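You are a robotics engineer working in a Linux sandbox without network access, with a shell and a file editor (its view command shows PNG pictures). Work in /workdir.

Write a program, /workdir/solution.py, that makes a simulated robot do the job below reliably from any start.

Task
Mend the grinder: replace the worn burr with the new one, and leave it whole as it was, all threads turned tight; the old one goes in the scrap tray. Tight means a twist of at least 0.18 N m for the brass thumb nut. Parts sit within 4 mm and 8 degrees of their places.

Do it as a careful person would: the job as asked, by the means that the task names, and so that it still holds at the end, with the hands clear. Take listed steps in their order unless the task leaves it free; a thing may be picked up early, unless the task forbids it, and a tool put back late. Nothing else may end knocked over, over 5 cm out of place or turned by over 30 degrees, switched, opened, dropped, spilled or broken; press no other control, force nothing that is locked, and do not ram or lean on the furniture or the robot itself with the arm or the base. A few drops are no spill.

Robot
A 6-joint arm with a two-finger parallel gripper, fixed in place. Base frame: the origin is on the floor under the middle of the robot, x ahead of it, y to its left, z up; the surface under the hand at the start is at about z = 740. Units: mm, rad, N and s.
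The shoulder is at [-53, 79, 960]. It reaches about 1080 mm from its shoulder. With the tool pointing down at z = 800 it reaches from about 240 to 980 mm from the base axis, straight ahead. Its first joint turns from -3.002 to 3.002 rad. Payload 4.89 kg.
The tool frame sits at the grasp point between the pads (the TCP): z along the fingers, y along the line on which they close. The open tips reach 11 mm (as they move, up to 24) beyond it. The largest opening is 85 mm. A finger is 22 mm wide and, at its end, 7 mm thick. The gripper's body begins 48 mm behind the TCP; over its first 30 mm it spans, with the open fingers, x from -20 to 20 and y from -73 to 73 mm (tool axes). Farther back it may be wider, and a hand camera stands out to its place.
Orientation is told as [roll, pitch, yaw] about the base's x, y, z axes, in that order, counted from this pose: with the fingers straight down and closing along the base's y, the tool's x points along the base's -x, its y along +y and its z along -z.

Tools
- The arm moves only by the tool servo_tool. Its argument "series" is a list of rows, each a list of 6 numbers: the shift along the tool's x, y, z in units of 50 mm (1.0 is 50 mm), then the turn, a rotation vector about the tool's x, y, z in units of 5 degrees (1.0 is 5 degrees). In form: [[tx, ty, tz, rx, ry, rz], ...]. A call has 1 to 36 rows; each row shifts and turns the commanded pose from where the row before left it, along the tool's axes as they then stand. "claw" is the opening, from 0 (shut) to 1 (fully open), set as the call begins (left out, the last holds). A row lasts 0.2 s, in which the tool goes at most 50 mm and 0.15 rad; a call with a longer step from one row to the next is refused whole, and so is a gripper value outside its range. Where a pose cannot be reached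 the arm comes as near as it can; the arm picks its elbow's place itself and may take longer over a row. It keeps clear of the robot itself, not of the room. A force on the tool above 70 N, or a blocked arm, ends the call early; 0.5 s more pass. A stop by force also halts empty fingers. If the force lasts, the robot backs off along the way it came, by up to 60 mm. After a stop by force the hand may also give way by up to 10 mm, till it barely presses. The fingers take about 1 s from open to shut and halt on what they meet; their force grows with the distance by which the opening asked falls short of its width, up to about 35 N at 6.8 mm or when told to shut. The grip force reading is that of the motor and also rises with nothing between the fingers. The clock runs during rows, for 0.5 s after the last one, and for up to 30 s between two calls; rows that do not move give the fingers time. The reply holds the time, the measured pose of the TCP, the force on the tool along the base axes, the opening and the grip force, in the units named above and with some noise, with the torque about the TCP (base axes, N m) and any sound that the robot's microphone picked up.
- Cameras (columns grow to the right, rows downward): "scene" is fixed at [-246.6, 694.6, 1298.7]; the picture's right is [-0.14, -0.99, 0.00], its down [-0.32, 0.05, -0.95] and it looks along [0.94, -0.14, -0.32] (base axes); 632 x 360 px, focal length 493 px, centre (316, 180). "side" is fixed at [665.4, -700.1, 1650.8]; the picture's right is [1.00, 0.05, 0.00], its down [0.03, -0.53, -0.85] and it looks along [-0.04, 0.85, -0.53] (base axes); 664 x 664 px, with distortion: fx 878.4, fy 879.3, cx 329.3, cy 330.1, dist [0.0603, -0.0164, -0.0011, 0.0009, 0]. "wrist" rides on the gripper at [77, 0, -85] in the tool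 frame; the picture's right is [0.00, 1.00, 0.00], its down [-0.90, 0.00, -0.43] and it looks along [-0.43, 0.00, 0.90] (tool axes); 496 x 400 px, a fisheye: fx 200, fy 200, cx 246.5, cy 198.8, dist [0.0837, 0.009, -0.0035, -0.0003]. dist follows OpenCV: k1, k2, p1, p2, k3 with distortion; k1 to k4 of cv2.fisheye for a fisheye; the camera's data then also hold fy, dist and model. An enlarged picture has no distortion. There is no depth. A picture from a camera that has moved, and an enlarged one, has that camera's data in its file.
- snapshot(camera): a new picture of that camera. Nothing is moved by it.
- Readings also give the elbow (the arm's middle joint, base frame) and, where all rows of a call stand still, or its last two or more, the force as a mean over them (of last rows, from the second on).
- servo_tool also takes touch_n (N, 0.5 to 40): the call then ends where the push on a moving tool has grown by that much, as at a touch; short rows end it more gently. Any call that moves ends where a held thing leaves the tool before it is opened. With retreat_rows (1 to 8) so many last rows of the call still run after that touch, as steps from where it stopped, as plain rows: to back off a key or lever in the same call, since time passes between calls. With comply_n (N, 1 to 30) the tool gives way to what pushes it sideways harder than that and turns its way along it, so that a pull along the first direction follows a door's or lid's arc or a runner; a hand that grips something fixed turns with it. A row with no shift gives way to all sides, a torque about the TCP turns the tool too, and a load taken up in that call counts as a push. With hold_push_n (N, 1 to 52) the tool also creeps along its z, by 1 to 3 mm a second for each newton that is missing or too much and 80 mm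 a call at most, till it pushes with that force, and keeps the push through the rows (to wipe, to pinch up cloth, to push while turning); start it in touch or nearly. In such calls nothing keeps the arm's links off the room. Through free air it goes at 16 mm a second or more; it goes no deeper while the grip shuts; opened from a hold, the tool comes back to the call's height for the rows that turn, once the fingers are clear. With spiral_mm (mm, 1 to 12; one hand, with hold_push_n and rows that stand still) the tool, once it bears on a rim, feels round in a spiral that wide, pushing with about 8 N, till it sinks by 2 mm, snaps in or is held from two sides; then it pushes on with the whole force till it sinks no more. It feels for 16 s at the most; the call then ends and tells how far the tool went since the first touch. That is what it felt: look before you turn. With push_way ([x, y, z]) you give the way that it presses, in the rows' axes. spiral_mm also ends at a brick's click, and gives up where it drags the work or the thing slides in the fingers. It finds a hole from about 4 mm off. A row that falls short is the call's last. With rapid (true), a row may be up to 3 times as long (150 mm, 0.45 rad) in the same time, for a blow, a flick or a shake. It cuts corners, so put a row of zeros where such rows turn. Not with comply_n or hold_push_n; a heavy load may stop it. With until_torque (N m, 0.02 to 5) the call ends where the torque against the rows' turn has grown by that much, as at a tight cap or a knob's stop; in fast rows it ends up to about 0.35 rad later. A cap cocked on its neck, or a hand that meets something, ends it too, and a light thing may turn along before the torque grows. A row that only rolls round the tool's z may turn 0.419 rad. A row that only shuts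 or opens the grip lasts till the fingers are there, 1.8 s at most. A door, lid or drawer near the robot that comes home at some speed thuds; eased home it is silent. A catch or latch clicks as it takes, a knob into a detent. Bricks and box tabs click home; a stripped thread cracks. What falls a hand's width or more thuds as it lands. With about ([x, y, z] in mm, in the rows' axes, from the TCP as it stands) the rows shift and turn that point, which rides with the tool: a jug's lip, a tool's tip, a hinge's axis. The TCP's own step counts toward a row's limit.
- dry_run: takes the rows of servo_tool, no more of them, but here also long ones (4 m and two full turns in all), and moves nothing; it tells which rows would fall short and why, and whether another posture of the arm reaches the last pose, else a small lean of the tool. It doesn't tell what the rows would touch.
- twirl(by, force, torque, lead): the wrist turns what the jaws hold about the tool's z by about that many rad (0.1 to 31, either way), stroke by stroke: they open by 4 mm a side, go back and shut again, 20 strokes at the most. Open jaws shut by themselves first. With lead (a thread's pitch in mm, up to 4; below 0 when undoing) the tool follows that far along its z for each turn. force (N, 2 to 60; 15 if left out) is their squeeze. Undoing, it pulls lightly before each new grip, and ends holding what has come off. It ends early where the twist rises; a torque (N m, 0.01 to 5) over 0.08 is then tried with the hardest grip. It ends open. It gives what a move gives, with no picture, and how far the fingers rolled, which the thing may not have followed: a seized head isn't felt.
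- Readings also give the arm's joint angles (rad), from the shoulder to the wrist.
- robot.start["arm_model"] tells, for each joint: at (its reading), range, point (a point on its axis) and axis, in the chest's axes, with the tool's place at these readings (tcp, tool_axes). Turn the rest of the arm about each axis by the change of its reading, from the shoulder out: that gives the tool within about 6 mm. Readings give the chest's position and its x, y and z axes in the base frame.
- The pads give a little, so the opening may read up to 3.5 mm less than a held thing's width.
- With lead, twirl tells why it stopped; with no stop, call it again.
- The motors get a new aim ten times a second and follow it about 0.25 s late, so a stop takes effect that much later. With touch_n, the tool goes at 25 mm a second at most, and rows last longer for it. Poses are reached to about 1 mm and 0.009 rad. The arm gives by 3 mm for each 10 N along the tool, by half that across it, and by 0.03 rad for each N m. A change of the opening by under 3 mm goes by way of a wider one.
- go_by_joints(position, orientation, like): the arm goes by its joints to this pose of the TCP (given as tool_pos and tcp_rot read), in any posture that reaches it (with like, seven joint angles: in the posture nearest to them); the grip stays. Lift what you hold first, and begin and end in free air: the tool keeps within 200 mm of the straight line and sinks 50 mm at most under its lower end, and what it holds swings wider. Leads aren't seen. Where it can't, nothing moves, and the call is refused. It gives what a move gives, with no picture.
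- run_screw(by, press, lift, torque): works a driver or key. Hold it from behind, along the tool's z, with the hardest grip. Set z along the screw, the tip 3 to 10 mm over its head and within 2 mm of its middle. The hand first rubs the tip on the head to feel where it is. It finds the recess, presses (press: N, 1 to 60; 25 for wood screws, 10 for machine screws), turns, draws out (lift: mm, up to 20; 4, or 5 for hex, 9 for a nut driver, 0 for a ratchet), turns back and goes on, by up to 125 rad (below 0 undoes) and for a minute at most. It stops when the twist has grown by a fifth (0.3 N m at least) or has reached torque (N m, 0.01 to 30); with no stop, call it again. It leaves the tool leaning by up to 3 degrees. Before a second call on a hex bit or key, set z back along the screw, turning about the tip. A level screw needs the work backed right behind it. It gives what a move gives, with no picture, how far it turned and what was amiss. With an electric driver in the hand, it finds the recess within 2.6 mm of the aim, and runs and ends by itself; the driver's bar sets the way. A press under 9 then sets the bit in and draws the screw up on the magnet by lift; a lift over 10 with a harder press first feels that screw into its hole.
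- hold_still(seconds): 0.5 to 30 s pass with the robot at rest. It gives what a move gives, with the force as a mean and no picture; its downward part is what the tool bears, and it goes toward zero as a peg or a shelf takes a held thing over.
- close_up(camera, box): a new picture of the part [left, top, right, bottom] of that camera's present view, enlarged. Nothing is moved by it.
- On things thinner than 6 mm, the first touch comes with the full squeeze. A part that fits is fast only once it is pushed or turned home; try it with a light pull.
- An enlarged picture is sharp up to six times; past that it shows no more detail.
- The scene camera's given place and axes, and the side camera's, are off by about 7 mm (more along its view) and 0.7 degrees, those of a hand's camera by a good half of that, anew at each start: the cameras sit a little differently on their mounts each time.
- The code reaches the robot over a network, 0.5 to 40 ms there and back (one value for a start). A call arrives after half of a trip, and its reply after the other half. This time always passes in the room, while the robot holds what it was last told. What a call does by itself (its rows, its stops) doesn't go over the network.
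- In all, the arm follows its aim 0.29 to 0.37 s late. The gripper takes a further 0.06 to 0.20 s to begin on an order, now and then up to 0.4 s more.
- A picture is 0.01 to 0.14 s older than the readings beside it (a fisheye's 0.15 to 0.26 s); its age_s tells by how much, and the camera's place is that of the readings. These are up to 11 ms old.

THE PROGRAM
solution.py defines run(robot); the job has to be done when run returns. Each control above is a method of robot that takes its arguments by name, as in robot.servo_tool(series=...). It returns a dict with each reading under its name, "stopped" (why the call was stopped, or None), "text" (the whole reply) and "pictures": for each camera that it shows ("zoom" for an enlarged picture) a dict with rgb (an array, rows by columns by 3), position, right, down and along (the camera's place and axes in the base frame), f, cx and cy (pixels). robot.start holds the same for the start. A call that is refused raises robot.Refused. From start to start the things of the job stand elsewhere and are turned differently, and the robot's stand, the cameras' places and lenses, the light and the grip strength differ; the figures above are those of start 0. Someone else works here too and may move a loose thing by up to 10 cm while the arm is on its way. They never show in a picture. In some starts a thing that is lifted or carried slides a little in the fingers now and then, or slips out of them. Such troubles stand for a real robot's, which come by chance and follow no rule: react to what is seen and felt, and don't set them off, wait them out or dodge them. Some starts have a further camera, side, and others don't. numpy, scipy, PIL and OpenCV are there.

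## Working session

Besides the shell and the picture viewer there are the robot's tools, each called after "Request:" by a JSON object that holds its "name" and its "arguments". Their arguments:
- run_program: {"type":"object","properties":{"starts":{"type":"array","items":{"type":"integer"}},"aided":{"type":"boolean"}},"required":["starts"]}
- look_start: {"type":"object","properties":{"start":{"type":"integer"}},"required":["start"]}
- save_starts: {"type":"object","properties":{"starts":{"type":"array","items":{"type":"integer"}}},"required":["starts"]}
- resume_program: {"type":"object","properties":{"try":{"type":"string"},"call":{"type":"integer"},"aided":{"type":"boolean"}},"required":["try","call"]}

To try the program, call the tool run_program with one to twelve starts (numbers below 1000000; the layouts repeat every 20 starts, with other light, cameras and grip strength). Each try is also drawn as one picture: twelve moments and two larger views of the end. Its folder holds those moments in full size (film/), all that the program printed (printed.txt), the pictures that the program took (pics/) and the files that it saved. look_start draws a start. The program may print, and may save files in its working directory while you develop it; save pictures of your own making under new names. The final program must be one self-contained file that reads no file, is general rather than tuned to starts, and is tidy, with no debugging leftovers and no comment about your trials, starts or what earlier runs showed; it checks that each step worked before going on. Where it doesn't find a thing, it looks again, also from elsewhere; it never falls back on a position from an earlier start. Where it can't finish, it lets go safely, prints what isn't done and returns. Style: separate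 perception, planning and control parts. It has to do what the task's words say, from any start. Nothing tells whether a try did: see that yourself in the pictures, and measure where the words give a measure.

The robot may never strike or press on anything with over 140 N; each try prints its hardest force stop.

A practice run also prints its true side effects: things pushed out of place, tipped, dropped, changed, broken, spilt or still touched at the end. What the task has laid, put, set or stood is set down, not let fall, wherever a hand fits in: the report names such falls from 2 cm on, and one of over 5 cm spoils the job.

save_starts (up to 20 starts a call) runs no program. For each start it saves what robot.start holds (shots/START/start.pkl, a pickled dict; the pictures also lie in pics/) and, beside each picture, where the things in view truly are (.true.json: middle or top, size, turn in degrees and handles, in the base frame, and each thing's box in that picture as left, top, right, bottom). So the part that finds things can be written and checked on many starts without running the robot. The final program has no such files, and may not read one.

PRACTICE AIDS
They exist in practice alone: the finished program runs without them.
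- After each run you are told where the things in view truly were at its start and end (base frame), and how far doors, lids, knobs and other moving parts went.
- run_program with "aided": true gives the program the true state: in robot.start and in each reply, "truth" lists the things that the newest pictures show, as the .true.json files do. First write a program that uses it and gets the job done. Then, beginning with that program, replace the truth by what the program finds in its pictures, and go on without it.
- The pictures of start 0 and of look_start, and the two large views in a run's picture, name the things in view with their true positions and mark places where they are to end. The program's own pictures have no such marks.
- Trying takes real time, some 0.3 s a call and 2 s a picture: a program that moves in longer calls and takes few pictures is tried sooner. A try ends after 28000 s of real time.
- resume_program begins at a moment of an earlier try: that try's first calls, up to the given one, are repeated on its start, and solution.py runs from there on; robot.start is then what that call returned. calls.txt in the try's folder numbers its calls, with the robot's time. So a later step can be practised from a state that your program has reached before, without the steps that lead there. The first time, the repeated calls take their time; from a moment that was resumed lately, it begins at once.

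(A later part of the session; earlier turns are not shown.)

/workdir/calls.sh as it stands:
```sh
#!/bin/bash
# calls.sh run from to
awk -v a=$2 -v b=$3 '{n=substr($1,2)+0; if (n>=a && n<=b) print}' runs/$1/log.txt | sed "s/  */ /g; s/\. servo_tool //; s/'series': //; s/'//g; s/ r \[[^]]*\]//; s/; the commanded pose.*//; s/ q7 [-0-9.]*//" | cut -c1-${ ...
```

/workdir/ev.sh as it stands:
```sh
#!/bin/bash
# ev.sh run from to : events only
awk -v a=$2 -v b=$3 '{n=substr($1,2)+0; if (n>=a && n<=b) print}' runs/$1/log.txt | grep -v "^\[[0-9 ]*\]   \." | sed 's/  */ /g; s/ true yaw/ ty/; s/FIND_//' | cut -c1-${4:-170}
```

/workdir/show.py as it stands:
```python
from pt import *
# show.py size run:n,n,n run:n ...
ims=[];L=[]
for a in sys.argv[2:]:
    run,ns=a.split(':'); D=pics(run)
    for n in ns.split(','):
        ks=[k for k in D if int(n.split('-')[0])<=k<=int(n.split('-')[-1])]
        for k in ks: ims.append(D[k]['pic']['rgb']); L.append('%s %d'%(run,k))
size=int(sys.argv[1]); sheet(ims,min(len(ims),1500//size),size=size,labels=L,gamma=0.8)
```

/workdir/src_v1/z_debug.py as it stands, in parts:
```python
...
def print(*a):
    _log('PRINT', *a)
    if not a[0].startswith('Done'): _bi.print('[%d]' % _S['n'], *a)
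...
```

```bash
cd /workdir; for s in 5 7 12 17 3 8; do echo == $s; grep -h -A2 "DROP\|left the tool" runs/021_start$s/log.txt | grep "DROP\|left the tool" | cut -c1-200; done; for s in 5:225-260 7:54-70 3:59-75 8:40-60 12:77-110 17:94-130; do echo == $s; r=${s#*:}; ./ev.sh 021_start${s%:*} ${r%-*} ${r#*-} 190; done
```

```text
== 5
[58 145] DROP hopper foot 149 over table, in grinder frame [ 74.5  -42.5  149.03]
[138 499]   . servo_tool {'series': 24} p [285.4, 780.0, 783.9] e [ 0.12  0.23 -0.21] r [-0.004, 0.001, 1.573] F [-0.2, -0.02, -0.36] T [0.01, -0.03, 0.01] w 0.0 24.7 q7 -0.447 ['stopped in row 24: th
[154 528] DROP auger foot 176 over table, in grinder frame [  4.38  -8.04 176.08]
== 7
[37 105] DROP lid foot 135 over table, in grinder frame [-149.63  -11.51  134.74]
[53 137] DROP hopper foot 176 over table, in grinder frame [ 42.37 -23.33 176.39]
== 12
[41 113] DROP lid foot 134 over table, in grinder frame [-149.58  -33.05  134.01]
[76 183] DROP ring carrier foot 155 over table, in grinder frame [ -1.28 -86.68 154.77]
== 17
[39 107] DROP lid foot 113 over table, in grinder frame [-159.92  -14.95  112.71]
[55 138] DROP hopper foot 79 over table, in grinder frame [158.06 -86.52  78.71]
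[93 217] DROP ring carrier foot 130 over table, in grinder frame [  16.6  -122.78  129.87]
== 3
[58 148] DROP hopper foot 180 over table, in grinder frame [-22.03 -18.8  180.07]
== 8
[39 105] DROP lid foot 239 over table, in grinder frame [-28.11  -2.87 238.81]
== 5:225-260
[225 751] FIXTURE GRINDER_BODY q 0.86 [164.78 659.41 740.18] yaw 0.4 tilt 0.0
[231 766] FIXTURE TRAY q 0.90 [463.01 715.71 740.18] yaw 179.6 tilt 0.0
[231 766] FIXTURE CARD q 0.91 [-48.63 807.98 740.18] yaw 12.1 tilt 0.0
[235 802] PART auger n36 v2 reach 6 q 0.00 None 
[237 806] STRANGE_SPOTS []
[239 809] STRANGE_SPOTS [array([112., 435.]), array([ 91., 610.])]
[243 817] PART auger n28 v2 reach 18 q 0.42 [132.03 417.05 751.18] yaw -83.6 tilt 90.0 ERR [ -58.93 -222.63 -110.82] ty 97.0 tilt 57 (@243)
[247 828] PART auger n28 v2 reach 18 q 0.61 [108.05 595.08 747.6 ] yaw -81.2 tilt 76.7 ERR [ -82.79 -43.92 -113.01] ty 97.0 tilt 57 (@247)
[247 828] PICKUP auger None
[247 828] PRINT Trying again: there is no clear way to take the auger.
[251 840] PART auger n1 v2 reach 12 q 0.53 [108.65 582.57 750.88] yaw -81.2 tilt 76.7 ERR [ -82.19 -56.44 -109.74] ty 97.0 tilt 57 (@251)
[253 845] STRANGE_SPOTS []
[257 850] PART auger n28 v2 reach 50 q 0.43 [142.08 620.6 860.76] yaw 156.9 tilt 86.0 ERR [-40.33 -13.01 -0.82] ty 97.0 tilt 57 (@257)
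== 7:54-70
[54 138] PRINT Trying again: dropped by the harness.
[59 144] PART hopper n1 v2 reach 12 q 0.12 [619.77 484.2 848.5 ] yaw -51.8 tilt 0.0 ERR [-128.23 -44.8 110. ] ty 143.0 tilt 68 (@59)
[63 149] PART hopper n10 v2 reach 6 q 0.14 [622.81 528.77 880.5 ] yaw -51.8 tilt 0.0 ERR [-125.19 -0.23 142. ] ty 143.0 tilt 68 (@63)
[65 152] STRANGE_SPOTS [array([751., 529.])]
[69 157] PART hopper n26 v2 reach 34 q 0.57 [713.24 509.53 766.52] yaw 93.3 tilt 68.1 ERR [-0.16 -0.54 1.37] ty 143.0 tilt 68 (@69)
[69 157] PICKUP hopper None
[69 157] PRINT Trying again: there is no clear way to take the hopper.
== 3:59-75
[59 150] PRINT Trying again: dropped by the harness.
[64 155] PART hopper n1 v2 reach 12 q 0.14 [635.73 348.42 854.02] yaw -42.4 tilt 0.0 ERR [244.73 101.42 114.52] ty -178.0 tilt 180 (@64)
[68 160] PART hopper n10 v2 reach 6 q 0.18 [648.84 344.25 895.02] yaw -42.4 tilt 0.0 ERR [257.84 97.25 155.52] ty -178.0 tilt 180 (@68)
[70 163] STRANGE_SPOTS [array([423., 262.])]
[74 169] PART hopper n26 v2 reach 34 q 0.60 [389.13 245.88 829.84] yaw 42.4 tilt 178.5 ERR [-0.89 -0.56 5.36] ty -178.0 tilt 180 (@74)
[74 169] PICKUP hopper None
[74 169] PICKUP hopper None
[74 169] PRINT Trying again: there is no clear way to take the hopper.
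== 8:40-60
[40 106] PRINT Trying again: dropped by the harness.
[45 112] PART lid n1 v2 reach 12 q 0.14 [634.67 355.52 854.02] yaw -42.0 tilt 0.0 ERR [ 4.67 -14.48 -110.98] ty -44.0 tilt 0 (@45)
[49 117] PART lid n4 v2 reach 6 q 0.32 [648.59 352.27 961.58] yaw -41.9 tilt 5.9 ERR [ 18.75 -16.31 -3.49] ty -44.0 tilt 0 (@49)
[51 120] STRANGE_SPOTS [array([654., 468.])]
[55 126] PART lid n25 v2 reach 34 q 0.06 [652.32 463.67 769.73] yaw 135.3 tilt 156.0 ERR [ -17.02 84.25 -223.06] ty -29.0 tilt 22 (@55)
[59 135] PART lid n25 v2 reach 50 q 0.46 [655.17 355.63 871.61] yaw 12.1 tilt 166.0 ERR [177.15 103.91 103.02] ty -50.0 tilt 170 (@59)
== 12:77-110
[77 185] PRINT Trying again: dropped by the harness.
[82 194] PART ring carrier n1 v2 reach 12 q 0.20 [489.17 398.88 750.13] yaw -45.1 tilt 0.0 ERR [ 12.17 10.88 -34.37] ty -47.0 tilt 72 (@82)
[84 198] STRANGE_SPOTS []
[88 203] PART ring carrier n48 v2 reach 50 q 0.34 [540.15 450.27 889.13] yaw -121.3 tilt 180.0 ERR [63.15 62.27 69.63] ty -47.0 tilt 72 (@88)
[92 220] PART ring carrier n48 v2 reach 44 q 0.32 [490.58 411.05 785.13] yaw -43.8 tilt 180.0 ERR [ 13.58 23.05 -34.37] ty -47.0 tilt 72 (@92)
[94 233] FIXTURE GRINDER_BODY q 0.83 [547.47 456.15 740.13] yaw -44.3 tilt 0.0
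[100 247] FIXTURE TRAY q 0.92 [800.73 286.64 740.13] yaw -44.8 tilt 0.0
[100 247] FIXTURE CARD q 0.87 [380.42 704.22 740.13] yaw -24.2 tilt 0.0
[104 282] PART ring carrier n216 v2 reach 6 q 0.31 [546.32 455.57 860.13] yaw -0.3 tilt 0.0 ERR [69.32 67.57 75.63] ty -46.0 tilt 72 (@104)
[106 291] STRANGE_SPOTS []
[108 294] STRANGE_SPOTS []
[110 300] STRANGE_SPOTS []
== 17:94-130
[94 218] PRINT Trying again: dropped by the harness.
[99 224] PART ring carrier n1 v2 reach 12 q 0.27 [504.92 388.33 740.23] yaw -44.0 tilt 0.0 ERR [ -0.08 1.33 -11.27] ty -47.0 tilt 22 (@99)
[101 228] STRANGE_SPOTS [array([495., 370.])]
[105 233] PART ring carrier n48 v2 reach 32 q 0.35 [508.1 390.13 740.23] yaw 162.9 tilt 0.0 ERR [ 3.1 3.13 -11.27] ty -47.0 tilt 22 (@105)
[109 243] PART ring carrier n48 v2 reach 50 q 0.31 [575.51 485.31 889.23] yaw -126.6 tilt 180.0 ERR [ 70.51 98.31 102.73] ty -47.0 tilt 22 (@109)
[113 259] PART ring carrier n48 v2 reach 44 q 0.38 [506.77 388.87 750.23] yaw 132.6 tilt 0.0 ERR [ 1.77 1.87 -1.27] ty -47.0 tilt 22 (@113)
[115 272] FIXTURE GRINDER_BODY q 0.73 [584.14 490.71 740.23] yaw -44.6 tilt 0.0
[121 286] FIXTURE TRAY q 0.93 [836.55 320.55 740.23] yaw 135.0 tilt 0.0
[121 286] FIXTURE CARD q 0.87 [500.69 716.14 740.23] yaw -38.3 tilt 0.0
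[125 321] PART ring carrier n216 v2 reach 6 q 0.32 [582.07 489.64 860.23] yaw -43.0 tilt 0.0 ERR [ 77.07 102.64 108.73] ty -47.0 tilt 22 (@125)
[127 329] STRANGE_SPOTS [array([495., 369.])]
```

```bash
cd /workdir && ls runs/021_start8/film | tail -5; python3 - <<'EOF'
import cv2,glob,numpy as np
ims=[]
for s in (5,7,12,17,3,8):
    f=sorted(glob.glob('runs/021_start%d/film/*'%s)); im=cv2.imread(f[-1]); print(f[-1],im.shape)
    ims.append(cv2.resize(im,(500,int(500*im.shape[0]/im.shape[1]))))
cv2.imwrite('/tmp/m.png',np.vstack([np.hstack(ims[:3]),np.hstack(ims[3:])]))
EOF
```

```text
07_287s.png
08_404s.png
09_538s.png
10_636s.png
11_756s.png
runs/021_start5/film/11_1323s.png (400, 640, 3)
runs/021_start7/film/11_219s.png (400, 640, 3)
runs/021_start12/film/11_643s.png (400, 640, 3)
runs/021_start17/film/11_779s.png (400, 640, 3)
runs/021_start3/film/11_225s.png (400, 640, 3)
runs/021_start8/film/11_756s.png (400, 640, 3)
```

```bash
cd /workdir && python3 show.py 370 021_start5:257,255 021_start7:69,65 021_start3:74,70 021_start8:59,298,297 021_start12:92,82 021_start17:99,105
```

```text
(no output)
```

View /tmp/m.png

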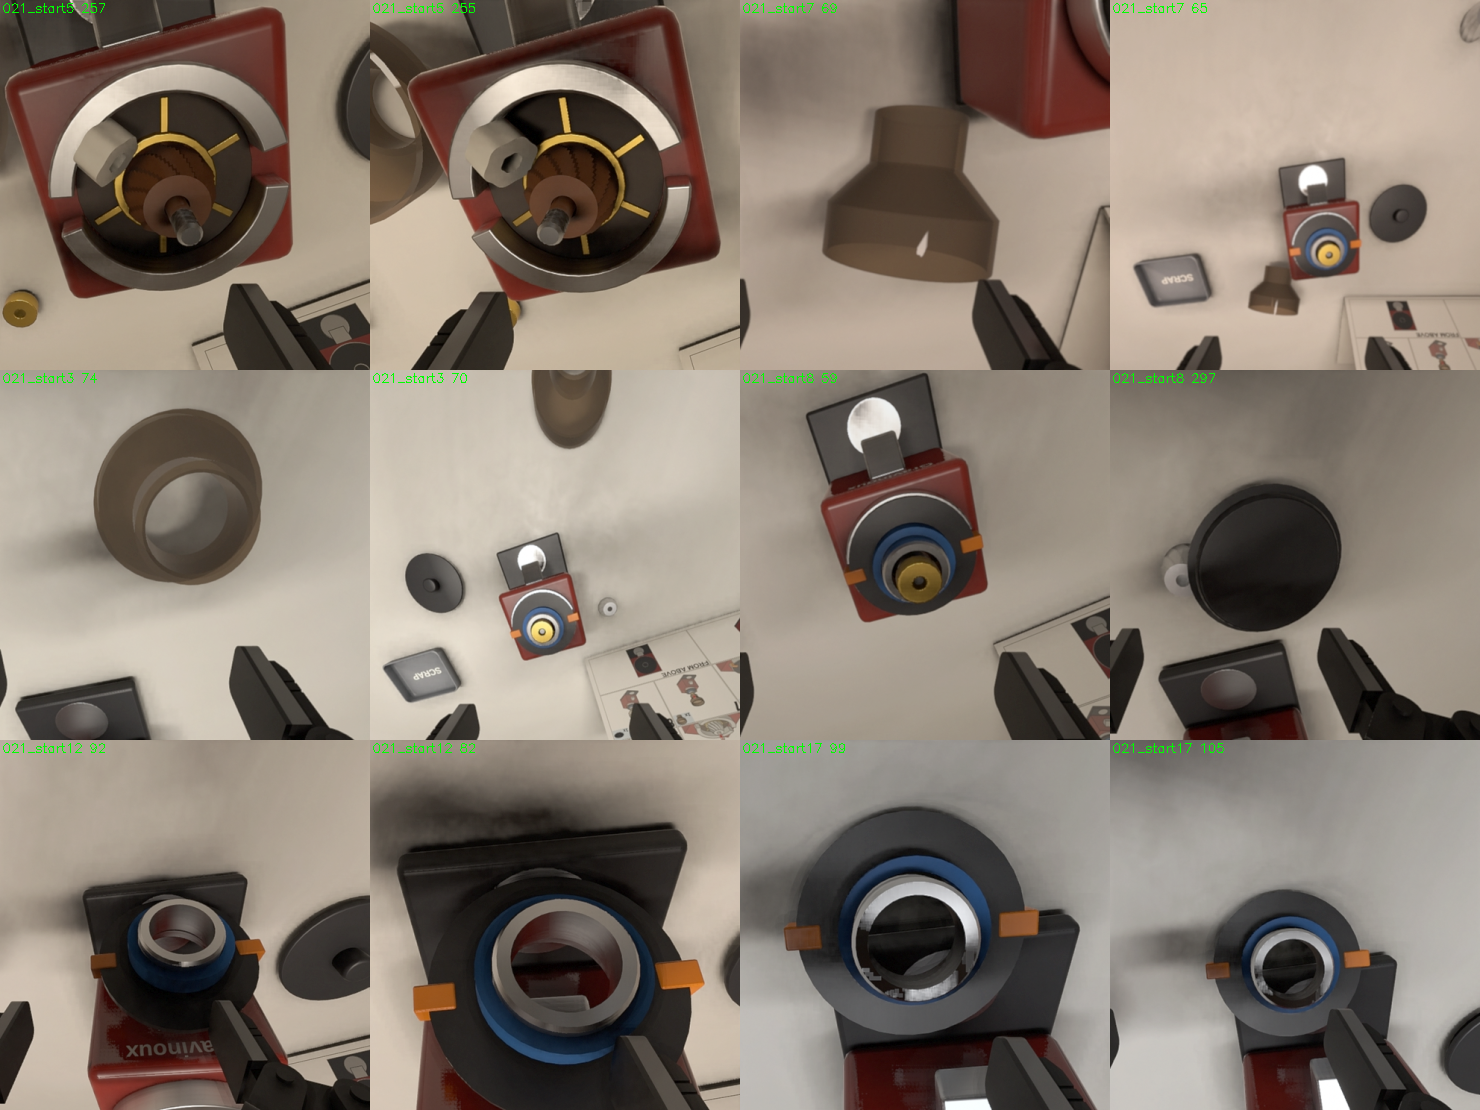

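```bash
cd /workdir && for f in $(grep -l "left the tool" runs/*/log.txt); do echo "== $f"; grep -B2 "left the tool" $f | grep "servo_tool\|twirl" | sed "s/  */ /g; s/\. servo_tool //; s/'series': //; s/'//g; s/ r \[[^]]*\]//; s/ T \[[^]]*\]//; s/; the commanded pose.*//; s/ q7 [-0-9.]*//" | cut -c1-210; done; ./calls.sh 021_start8 45 56 200 | grep -v close_up
```

```text
== runs/013_start1/log.txt
== runs/013_start16/log.txt
== runs/014_start10/log.txt
== runs/014_start16/log.txt
== runs/014_start7/log.txt
== runs/019_start1/log.txt
[51 142] {13, touch_n: 6} p [607.4, 379.2, 971.6] e [-0.47 -0.3 0.44] F [-0.24, 0.15, -0.22] w 26.2 0.0 
[52 144] {1, claw: 0.0} p [607.4, 379.2, 971.6] e [-0.47 -0.3 0.44] F [-0.08, -0.15, -0.1] w 2.2 25.4 
[53 147] {14, touch_n: 8} p [607.8, 379.3, 999.5] e [-0.07 -0.2 -5.12] F [0.3, 0.4, -0.7] w 0.0 25.0 [stopped in row 12: the held thing left the tool
[70 174] {13, touch_n: 6} p [609.1, 379.4, 971.2] e [-0.02 0.09 0.04] F [-0.3, 0.01, 0.21] w 26.2 0.0 
[71 176] {1, claw: 0.0} p [609.0, 379.4, 971.2] e [-0.12 0.09 0.04] F [-0.1, -0.02, 0.35] w 2.7 25.0 
[72 179] {14, touch_n: 8} p [609.0, 379.5, 1004.8] e [-0.12 0.19 -0.32] F [-0.33, 0.26, -0.13] w 0.0 23.5 [stopped in row 14: the held thing left the tool
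== runs/019_start16/log.txt
[68 175] {9, touch_n: 6} p [689.3, 385.2, 904.0] e [ 0.08 -0.18 -0.02] F [0.12, 0.19, 0.14] w 62.5 0.1 
[69 177] {1, claw: 0.0} p [689.3, 385.2, 904.1] e [ 0.08 -0.18 0.08] F [-0.08, -0.07, 0.2] w 43.8 43.0 
[70 181] {20, touch_n: 8} p [689.5, 385.5, 936.6] e [ 0.28 0.12 -24.33] F [-0.2, -0.8, 0.2] w 0.1 34.8 [stopped in row 14: the held thing left the tool
[369 1223] {1, claw: 0.0} p [509.6, 406.2, 767.9] e [ 0.2 0.33 -0.02] F [0.04, -0.08, 0.16] w 27.6 44.1 
[370 1225] {7, touch_n: 8} p [509.5, 406.2, 775.5] e [ 0.1 0.33 -0.42] F [0.03, 0.01, -0.38] w 27.6 44.5 
[371 1230] {21} p [630.8, 392.8, 914.4] e [-58.45 6.97 -30.52] F [0.1, 0.1, 0.5] w 0.1 31.4 [stopped in row 17: the held thing left the tool
== runs/021_start5/log.txt
[136 490] {1, claw: 0.0} p [165.0, 659.8, 928.6] e [0.05 0.25 0.4 ] F [-0.19, 0.09, 0.08] w 25.9 30.7 
[137 493] {7, touch_n: 8} p [164.7, 659.8, 935.9] e [-0.25 0.25 -0.59] F [-0.35, -0.1, -0.45] w 25.9 30.6 
[138 499] {24} p [285.4, 780.0, 783.9] e [ 0.12 0.23 -0.21] F [-0.2, -0.02, -0.36] w 0.0 24.7 [stopped in row 24: the held thing left the tool
[45 112] FIND_PART lid n1 v2 reach 12 q 0.14 [634.67 355.52 854.02] yaw -42.0 tilt 0.0 ERR [ 4.67 -14.48 -110.98] true yaw -44.0 tilt 0 (@45)
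[46 115] {7} p [651.4, 382.9, 1054.3] e [-0.88 -0.22 0.79] F [-0.12, 0.32, 0.03] T [-0.03, 0.0, 0.04] w 84.8 0.1 
[48 117] {7} p [679.7, 329.3, 1053.5] e [-0.89 -0.92 -0.01] F [-0.31, -0.14, 0.15] T [-0.02, 0.02, -0.01] w 84.8 0.0 
[49 117] FIND_PART lid n4 v2 reach 6 q 0.32 [648.59 352.27 961.58] yaw -41.9 tilt 5.9 ERR [ 18.75 -16.31 -3.49] true yaw -44.0 tilt 0 (@49)
[50 120] {7} p [654.1, 379.7, 1081.1] e [ 0.26 -0.73 -0.83] F [-0.28, 0.3, 0.38] T [-0.04, 0.04, -0.04] w 84.8 0.1 
[51 120] STRANGE_SPOTS [array([654., 468.])]
[52 124] {12} p [621.0, 460.5, 907.7] e [-1.56 0.65 3.5 ] F [-2.27, -0.4, 7.33] T [-0.63, -0.14, -0.19] w 84.8 0.1 
[54 126] {7} p [680.9, 450.9, 905.6] e [-0.99 -0.02 1.4 ] F [-2.04, 0.26, 8.19] T [-0.45, 0.02, -0.06] w 84.8 0.0 
[55 126] FIND_PART lid n25 v2 reach 34 q 0.06 [652.32 463.67 769.73] yaw 135.3 tilt 156.0 ERR [ -17.02 84.25 -223.06] true yaw -29.0 tilt 22 (@55)
[56 133] {13} p [628.2, 370.4, 1017.4] e [-0.01 0.17 -0.8 ] F [-0.26, 0.02, 0.24] T [-0.01, 0.0, 0.01] w 84.8 0.1 [heard: thud] cpu 4.0
```

```bash
cd /workdir && for f in runs/013_start1 runs/013_start16 runs/014_start10 runs/014_start16 runs/014_start7; do echo == $f; grep -B2 "left the tool" $f/log.txt | cut -c1-230; done; ./calls.sh 021_start5 137 146 200 | grep -v close_up
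```

```text
== runs/013_start1
mv->[403.   489.   775.87] t 283.4 p [403.0, 489.1, 775.4] r [0.002, 0.002, -0.783] F [-0.1, 0.1, -1.3] T [-0.04, -0.01, 0.02] w 35.8 30.9 ['mean force: [0.0, -0.18, -1.29]']
ZOOM new held [('new burr', [403.0, 489.0, 762.0], -36.0, 0)]
mv->[403. 489. 945.] t 285.5 p [402.8, 490.0, 945.0] r [0.005, 0.002, -0.784] F [0.2, 0.8, -0.6] T [0.04, -0.01, 0.0] w 0.0 25.4 ['stopped in row 6: the held thing left the tool; the commanded pose is now the measured one']
== runs/013_start16
mv->[689.   386.   890.87] t 253.2 p [688.5, 385.6, 891.5] r [0.002, 0.0, 0.782] F [0.0, 0.0, -1.0] T [-0.01, 0.04, 0.02] w 36.0 42.8 ['mean force: [0.17, -0.12, -0.95]']
ZOOM worn held [('worn burr', [689.0, 386.0, 877.0], -45.0, 0)]
mv->[689. 386. 945.] t 256.9 p [688.6, 385.5, 945.4] r [0.0, 0.0, 0.78] F [-0.3, 0.2, -0.2] T [-0.01, 0.02, 0.01] w 0.0 30.7 ['stopped in row 10: the held thing left the tool; the commanded pose is now the measured one']
== runs/014_start10
mv->[292.   376.   773.47] t 36.3 p [292.2, 375.8, 773.8] r [-0.003, -0.004, 0.784] F [-1.0, 0.2, -0.8] T [-0.01, 0.01, -0.01] w 35.3 29.1 []
STATE lifted 36.3 [-0.66 -0.39 11.8 ] 148.0 0 35.3 [293.0, 376.0, 762.0]
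mv->[292.   376.   923.47] t 38.2 p [290.9, 375.1, 920.4] r [-0.005, -0.002, 0.784] F [-0.3, -0.3, 0.0] T [0.04, 0.01, 0.01] w 0.2 20.8 ['stopped in row 5: the held thing left the tool; the commanded pose is now the measured one']
== runs/014_start16
mv->[406.   308.   773.47] t 97.6 p [406.3, 307.9, 773.5] r [0.0, 0.0, 0.784] F [-1.0, -0.7, 2.3] T [-0.02, 0.04, -0.03] w 33.1 4.9 []
STATE lifted 97.6 [ 0.14  0.28 21.5 ] 117.0 0 33.1 [406.0, 308.0, 752.0]
mv->[406.   308.   923.47] t 98.8 p [405.9, 307.7, 808.2] r [0.0, 0.002, 0.784] F [-1.0, -0.7, 1.1] T [0.07, -0.12, 0.04] w 0.3 32.4 ['stopped in row 3: the held thing left the tool; the commanded pose is now the measured one']
== runs/014_start7
STATE lifted 13.6 [ 0.97  0.14 12.1 ] 108.0 0 35.7 [274.0, 517.0, 762.0]
mv->[274.   518.   923.47] t 15.2 p [273.2, 517.4, 924.5] r [0.0, 0.002, 0.784] F [-0.6, 0.2, 0.7] T [0.01, 0.02, 0.02] w 32.3 1.1 ['heard: thud']
mv->[231.57 475.57 923.47] t 16.3 p [266.3, 510.2, 923.6] r [0.0, 0.002, 0.784] F [0.0, -0.1, -0.5] T [-0.04, 0.0, 0.0] w 0.1 25.6 ['stopped in row 3: the held thing left the tool; the commanded pose is now the measured one']
[137 493] {7, touch_n: 8} p [164.7, 659.8, 935.9] e [-0.25 0.25 -0.59] F [-0.35, -0.1, -0.45] T [0.0, 0.01, 0.0] w 25.9 30.6 
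[138 499] {24} p [285.4, 780.0, 783.9] e [ 0.12 0.23 -0.21] F [-0.2, -0.02, -0.36] T [0.01, -0.03, 0.01] w 0.0 24.7 [stopped in row 24: the held thing left the tool
[138 499] PRINT Trying again: the part slipped out of the fingers.
[139 500] {1, claw: 0.49} p [285.4, 780.0, 783.9] e [0. 0. 0.] F [-0.07, 0.09, 0.01] T [-0.03, 0.01, -0.01] w 42.4 0.1 
[140 502] {4} p [285.5, 780.1, 789.7] e [ 0.1 0.1 -0.2] F [1.0, 0.8, 0.2] T [-0.02, 0.0, -0.01] w 42.4 0.0 
[141 504] {8, claw: 1.0} p [264.9, 811.5, 804.1] e [0.12 0.25 0.02] F [-0.11, 0.02, -0.28] T [0.0, 0.01, 0.02] w 84.9 0.1 
[143 506] {7} p [320.8, 791.5, 804.6] e [-0.33 0.86 0.52] F [0.01, 0.05, -0.11] T [-0.01, 0.04, 0.0] w 84.9 0.1 
[144 506] FIND_PART thumb nut n1 v2 reach 12 q 0.85 [285.8 780.27 740.18] yaw 15.1 tilt 0.0 ERR [0.8 0.27 0.68] true yaw 112.0 tilt 0 (@144)
[144 506] PRINT Done: take off the thumb nut.
[145 511] {16} p [141.3, 689.3, 938.9] e [-0.36 -0.78 -0.47] F [0.1, -0.14, 0.29] T [0.0, 0.01, -0.01] w 84.9 0.1 
```

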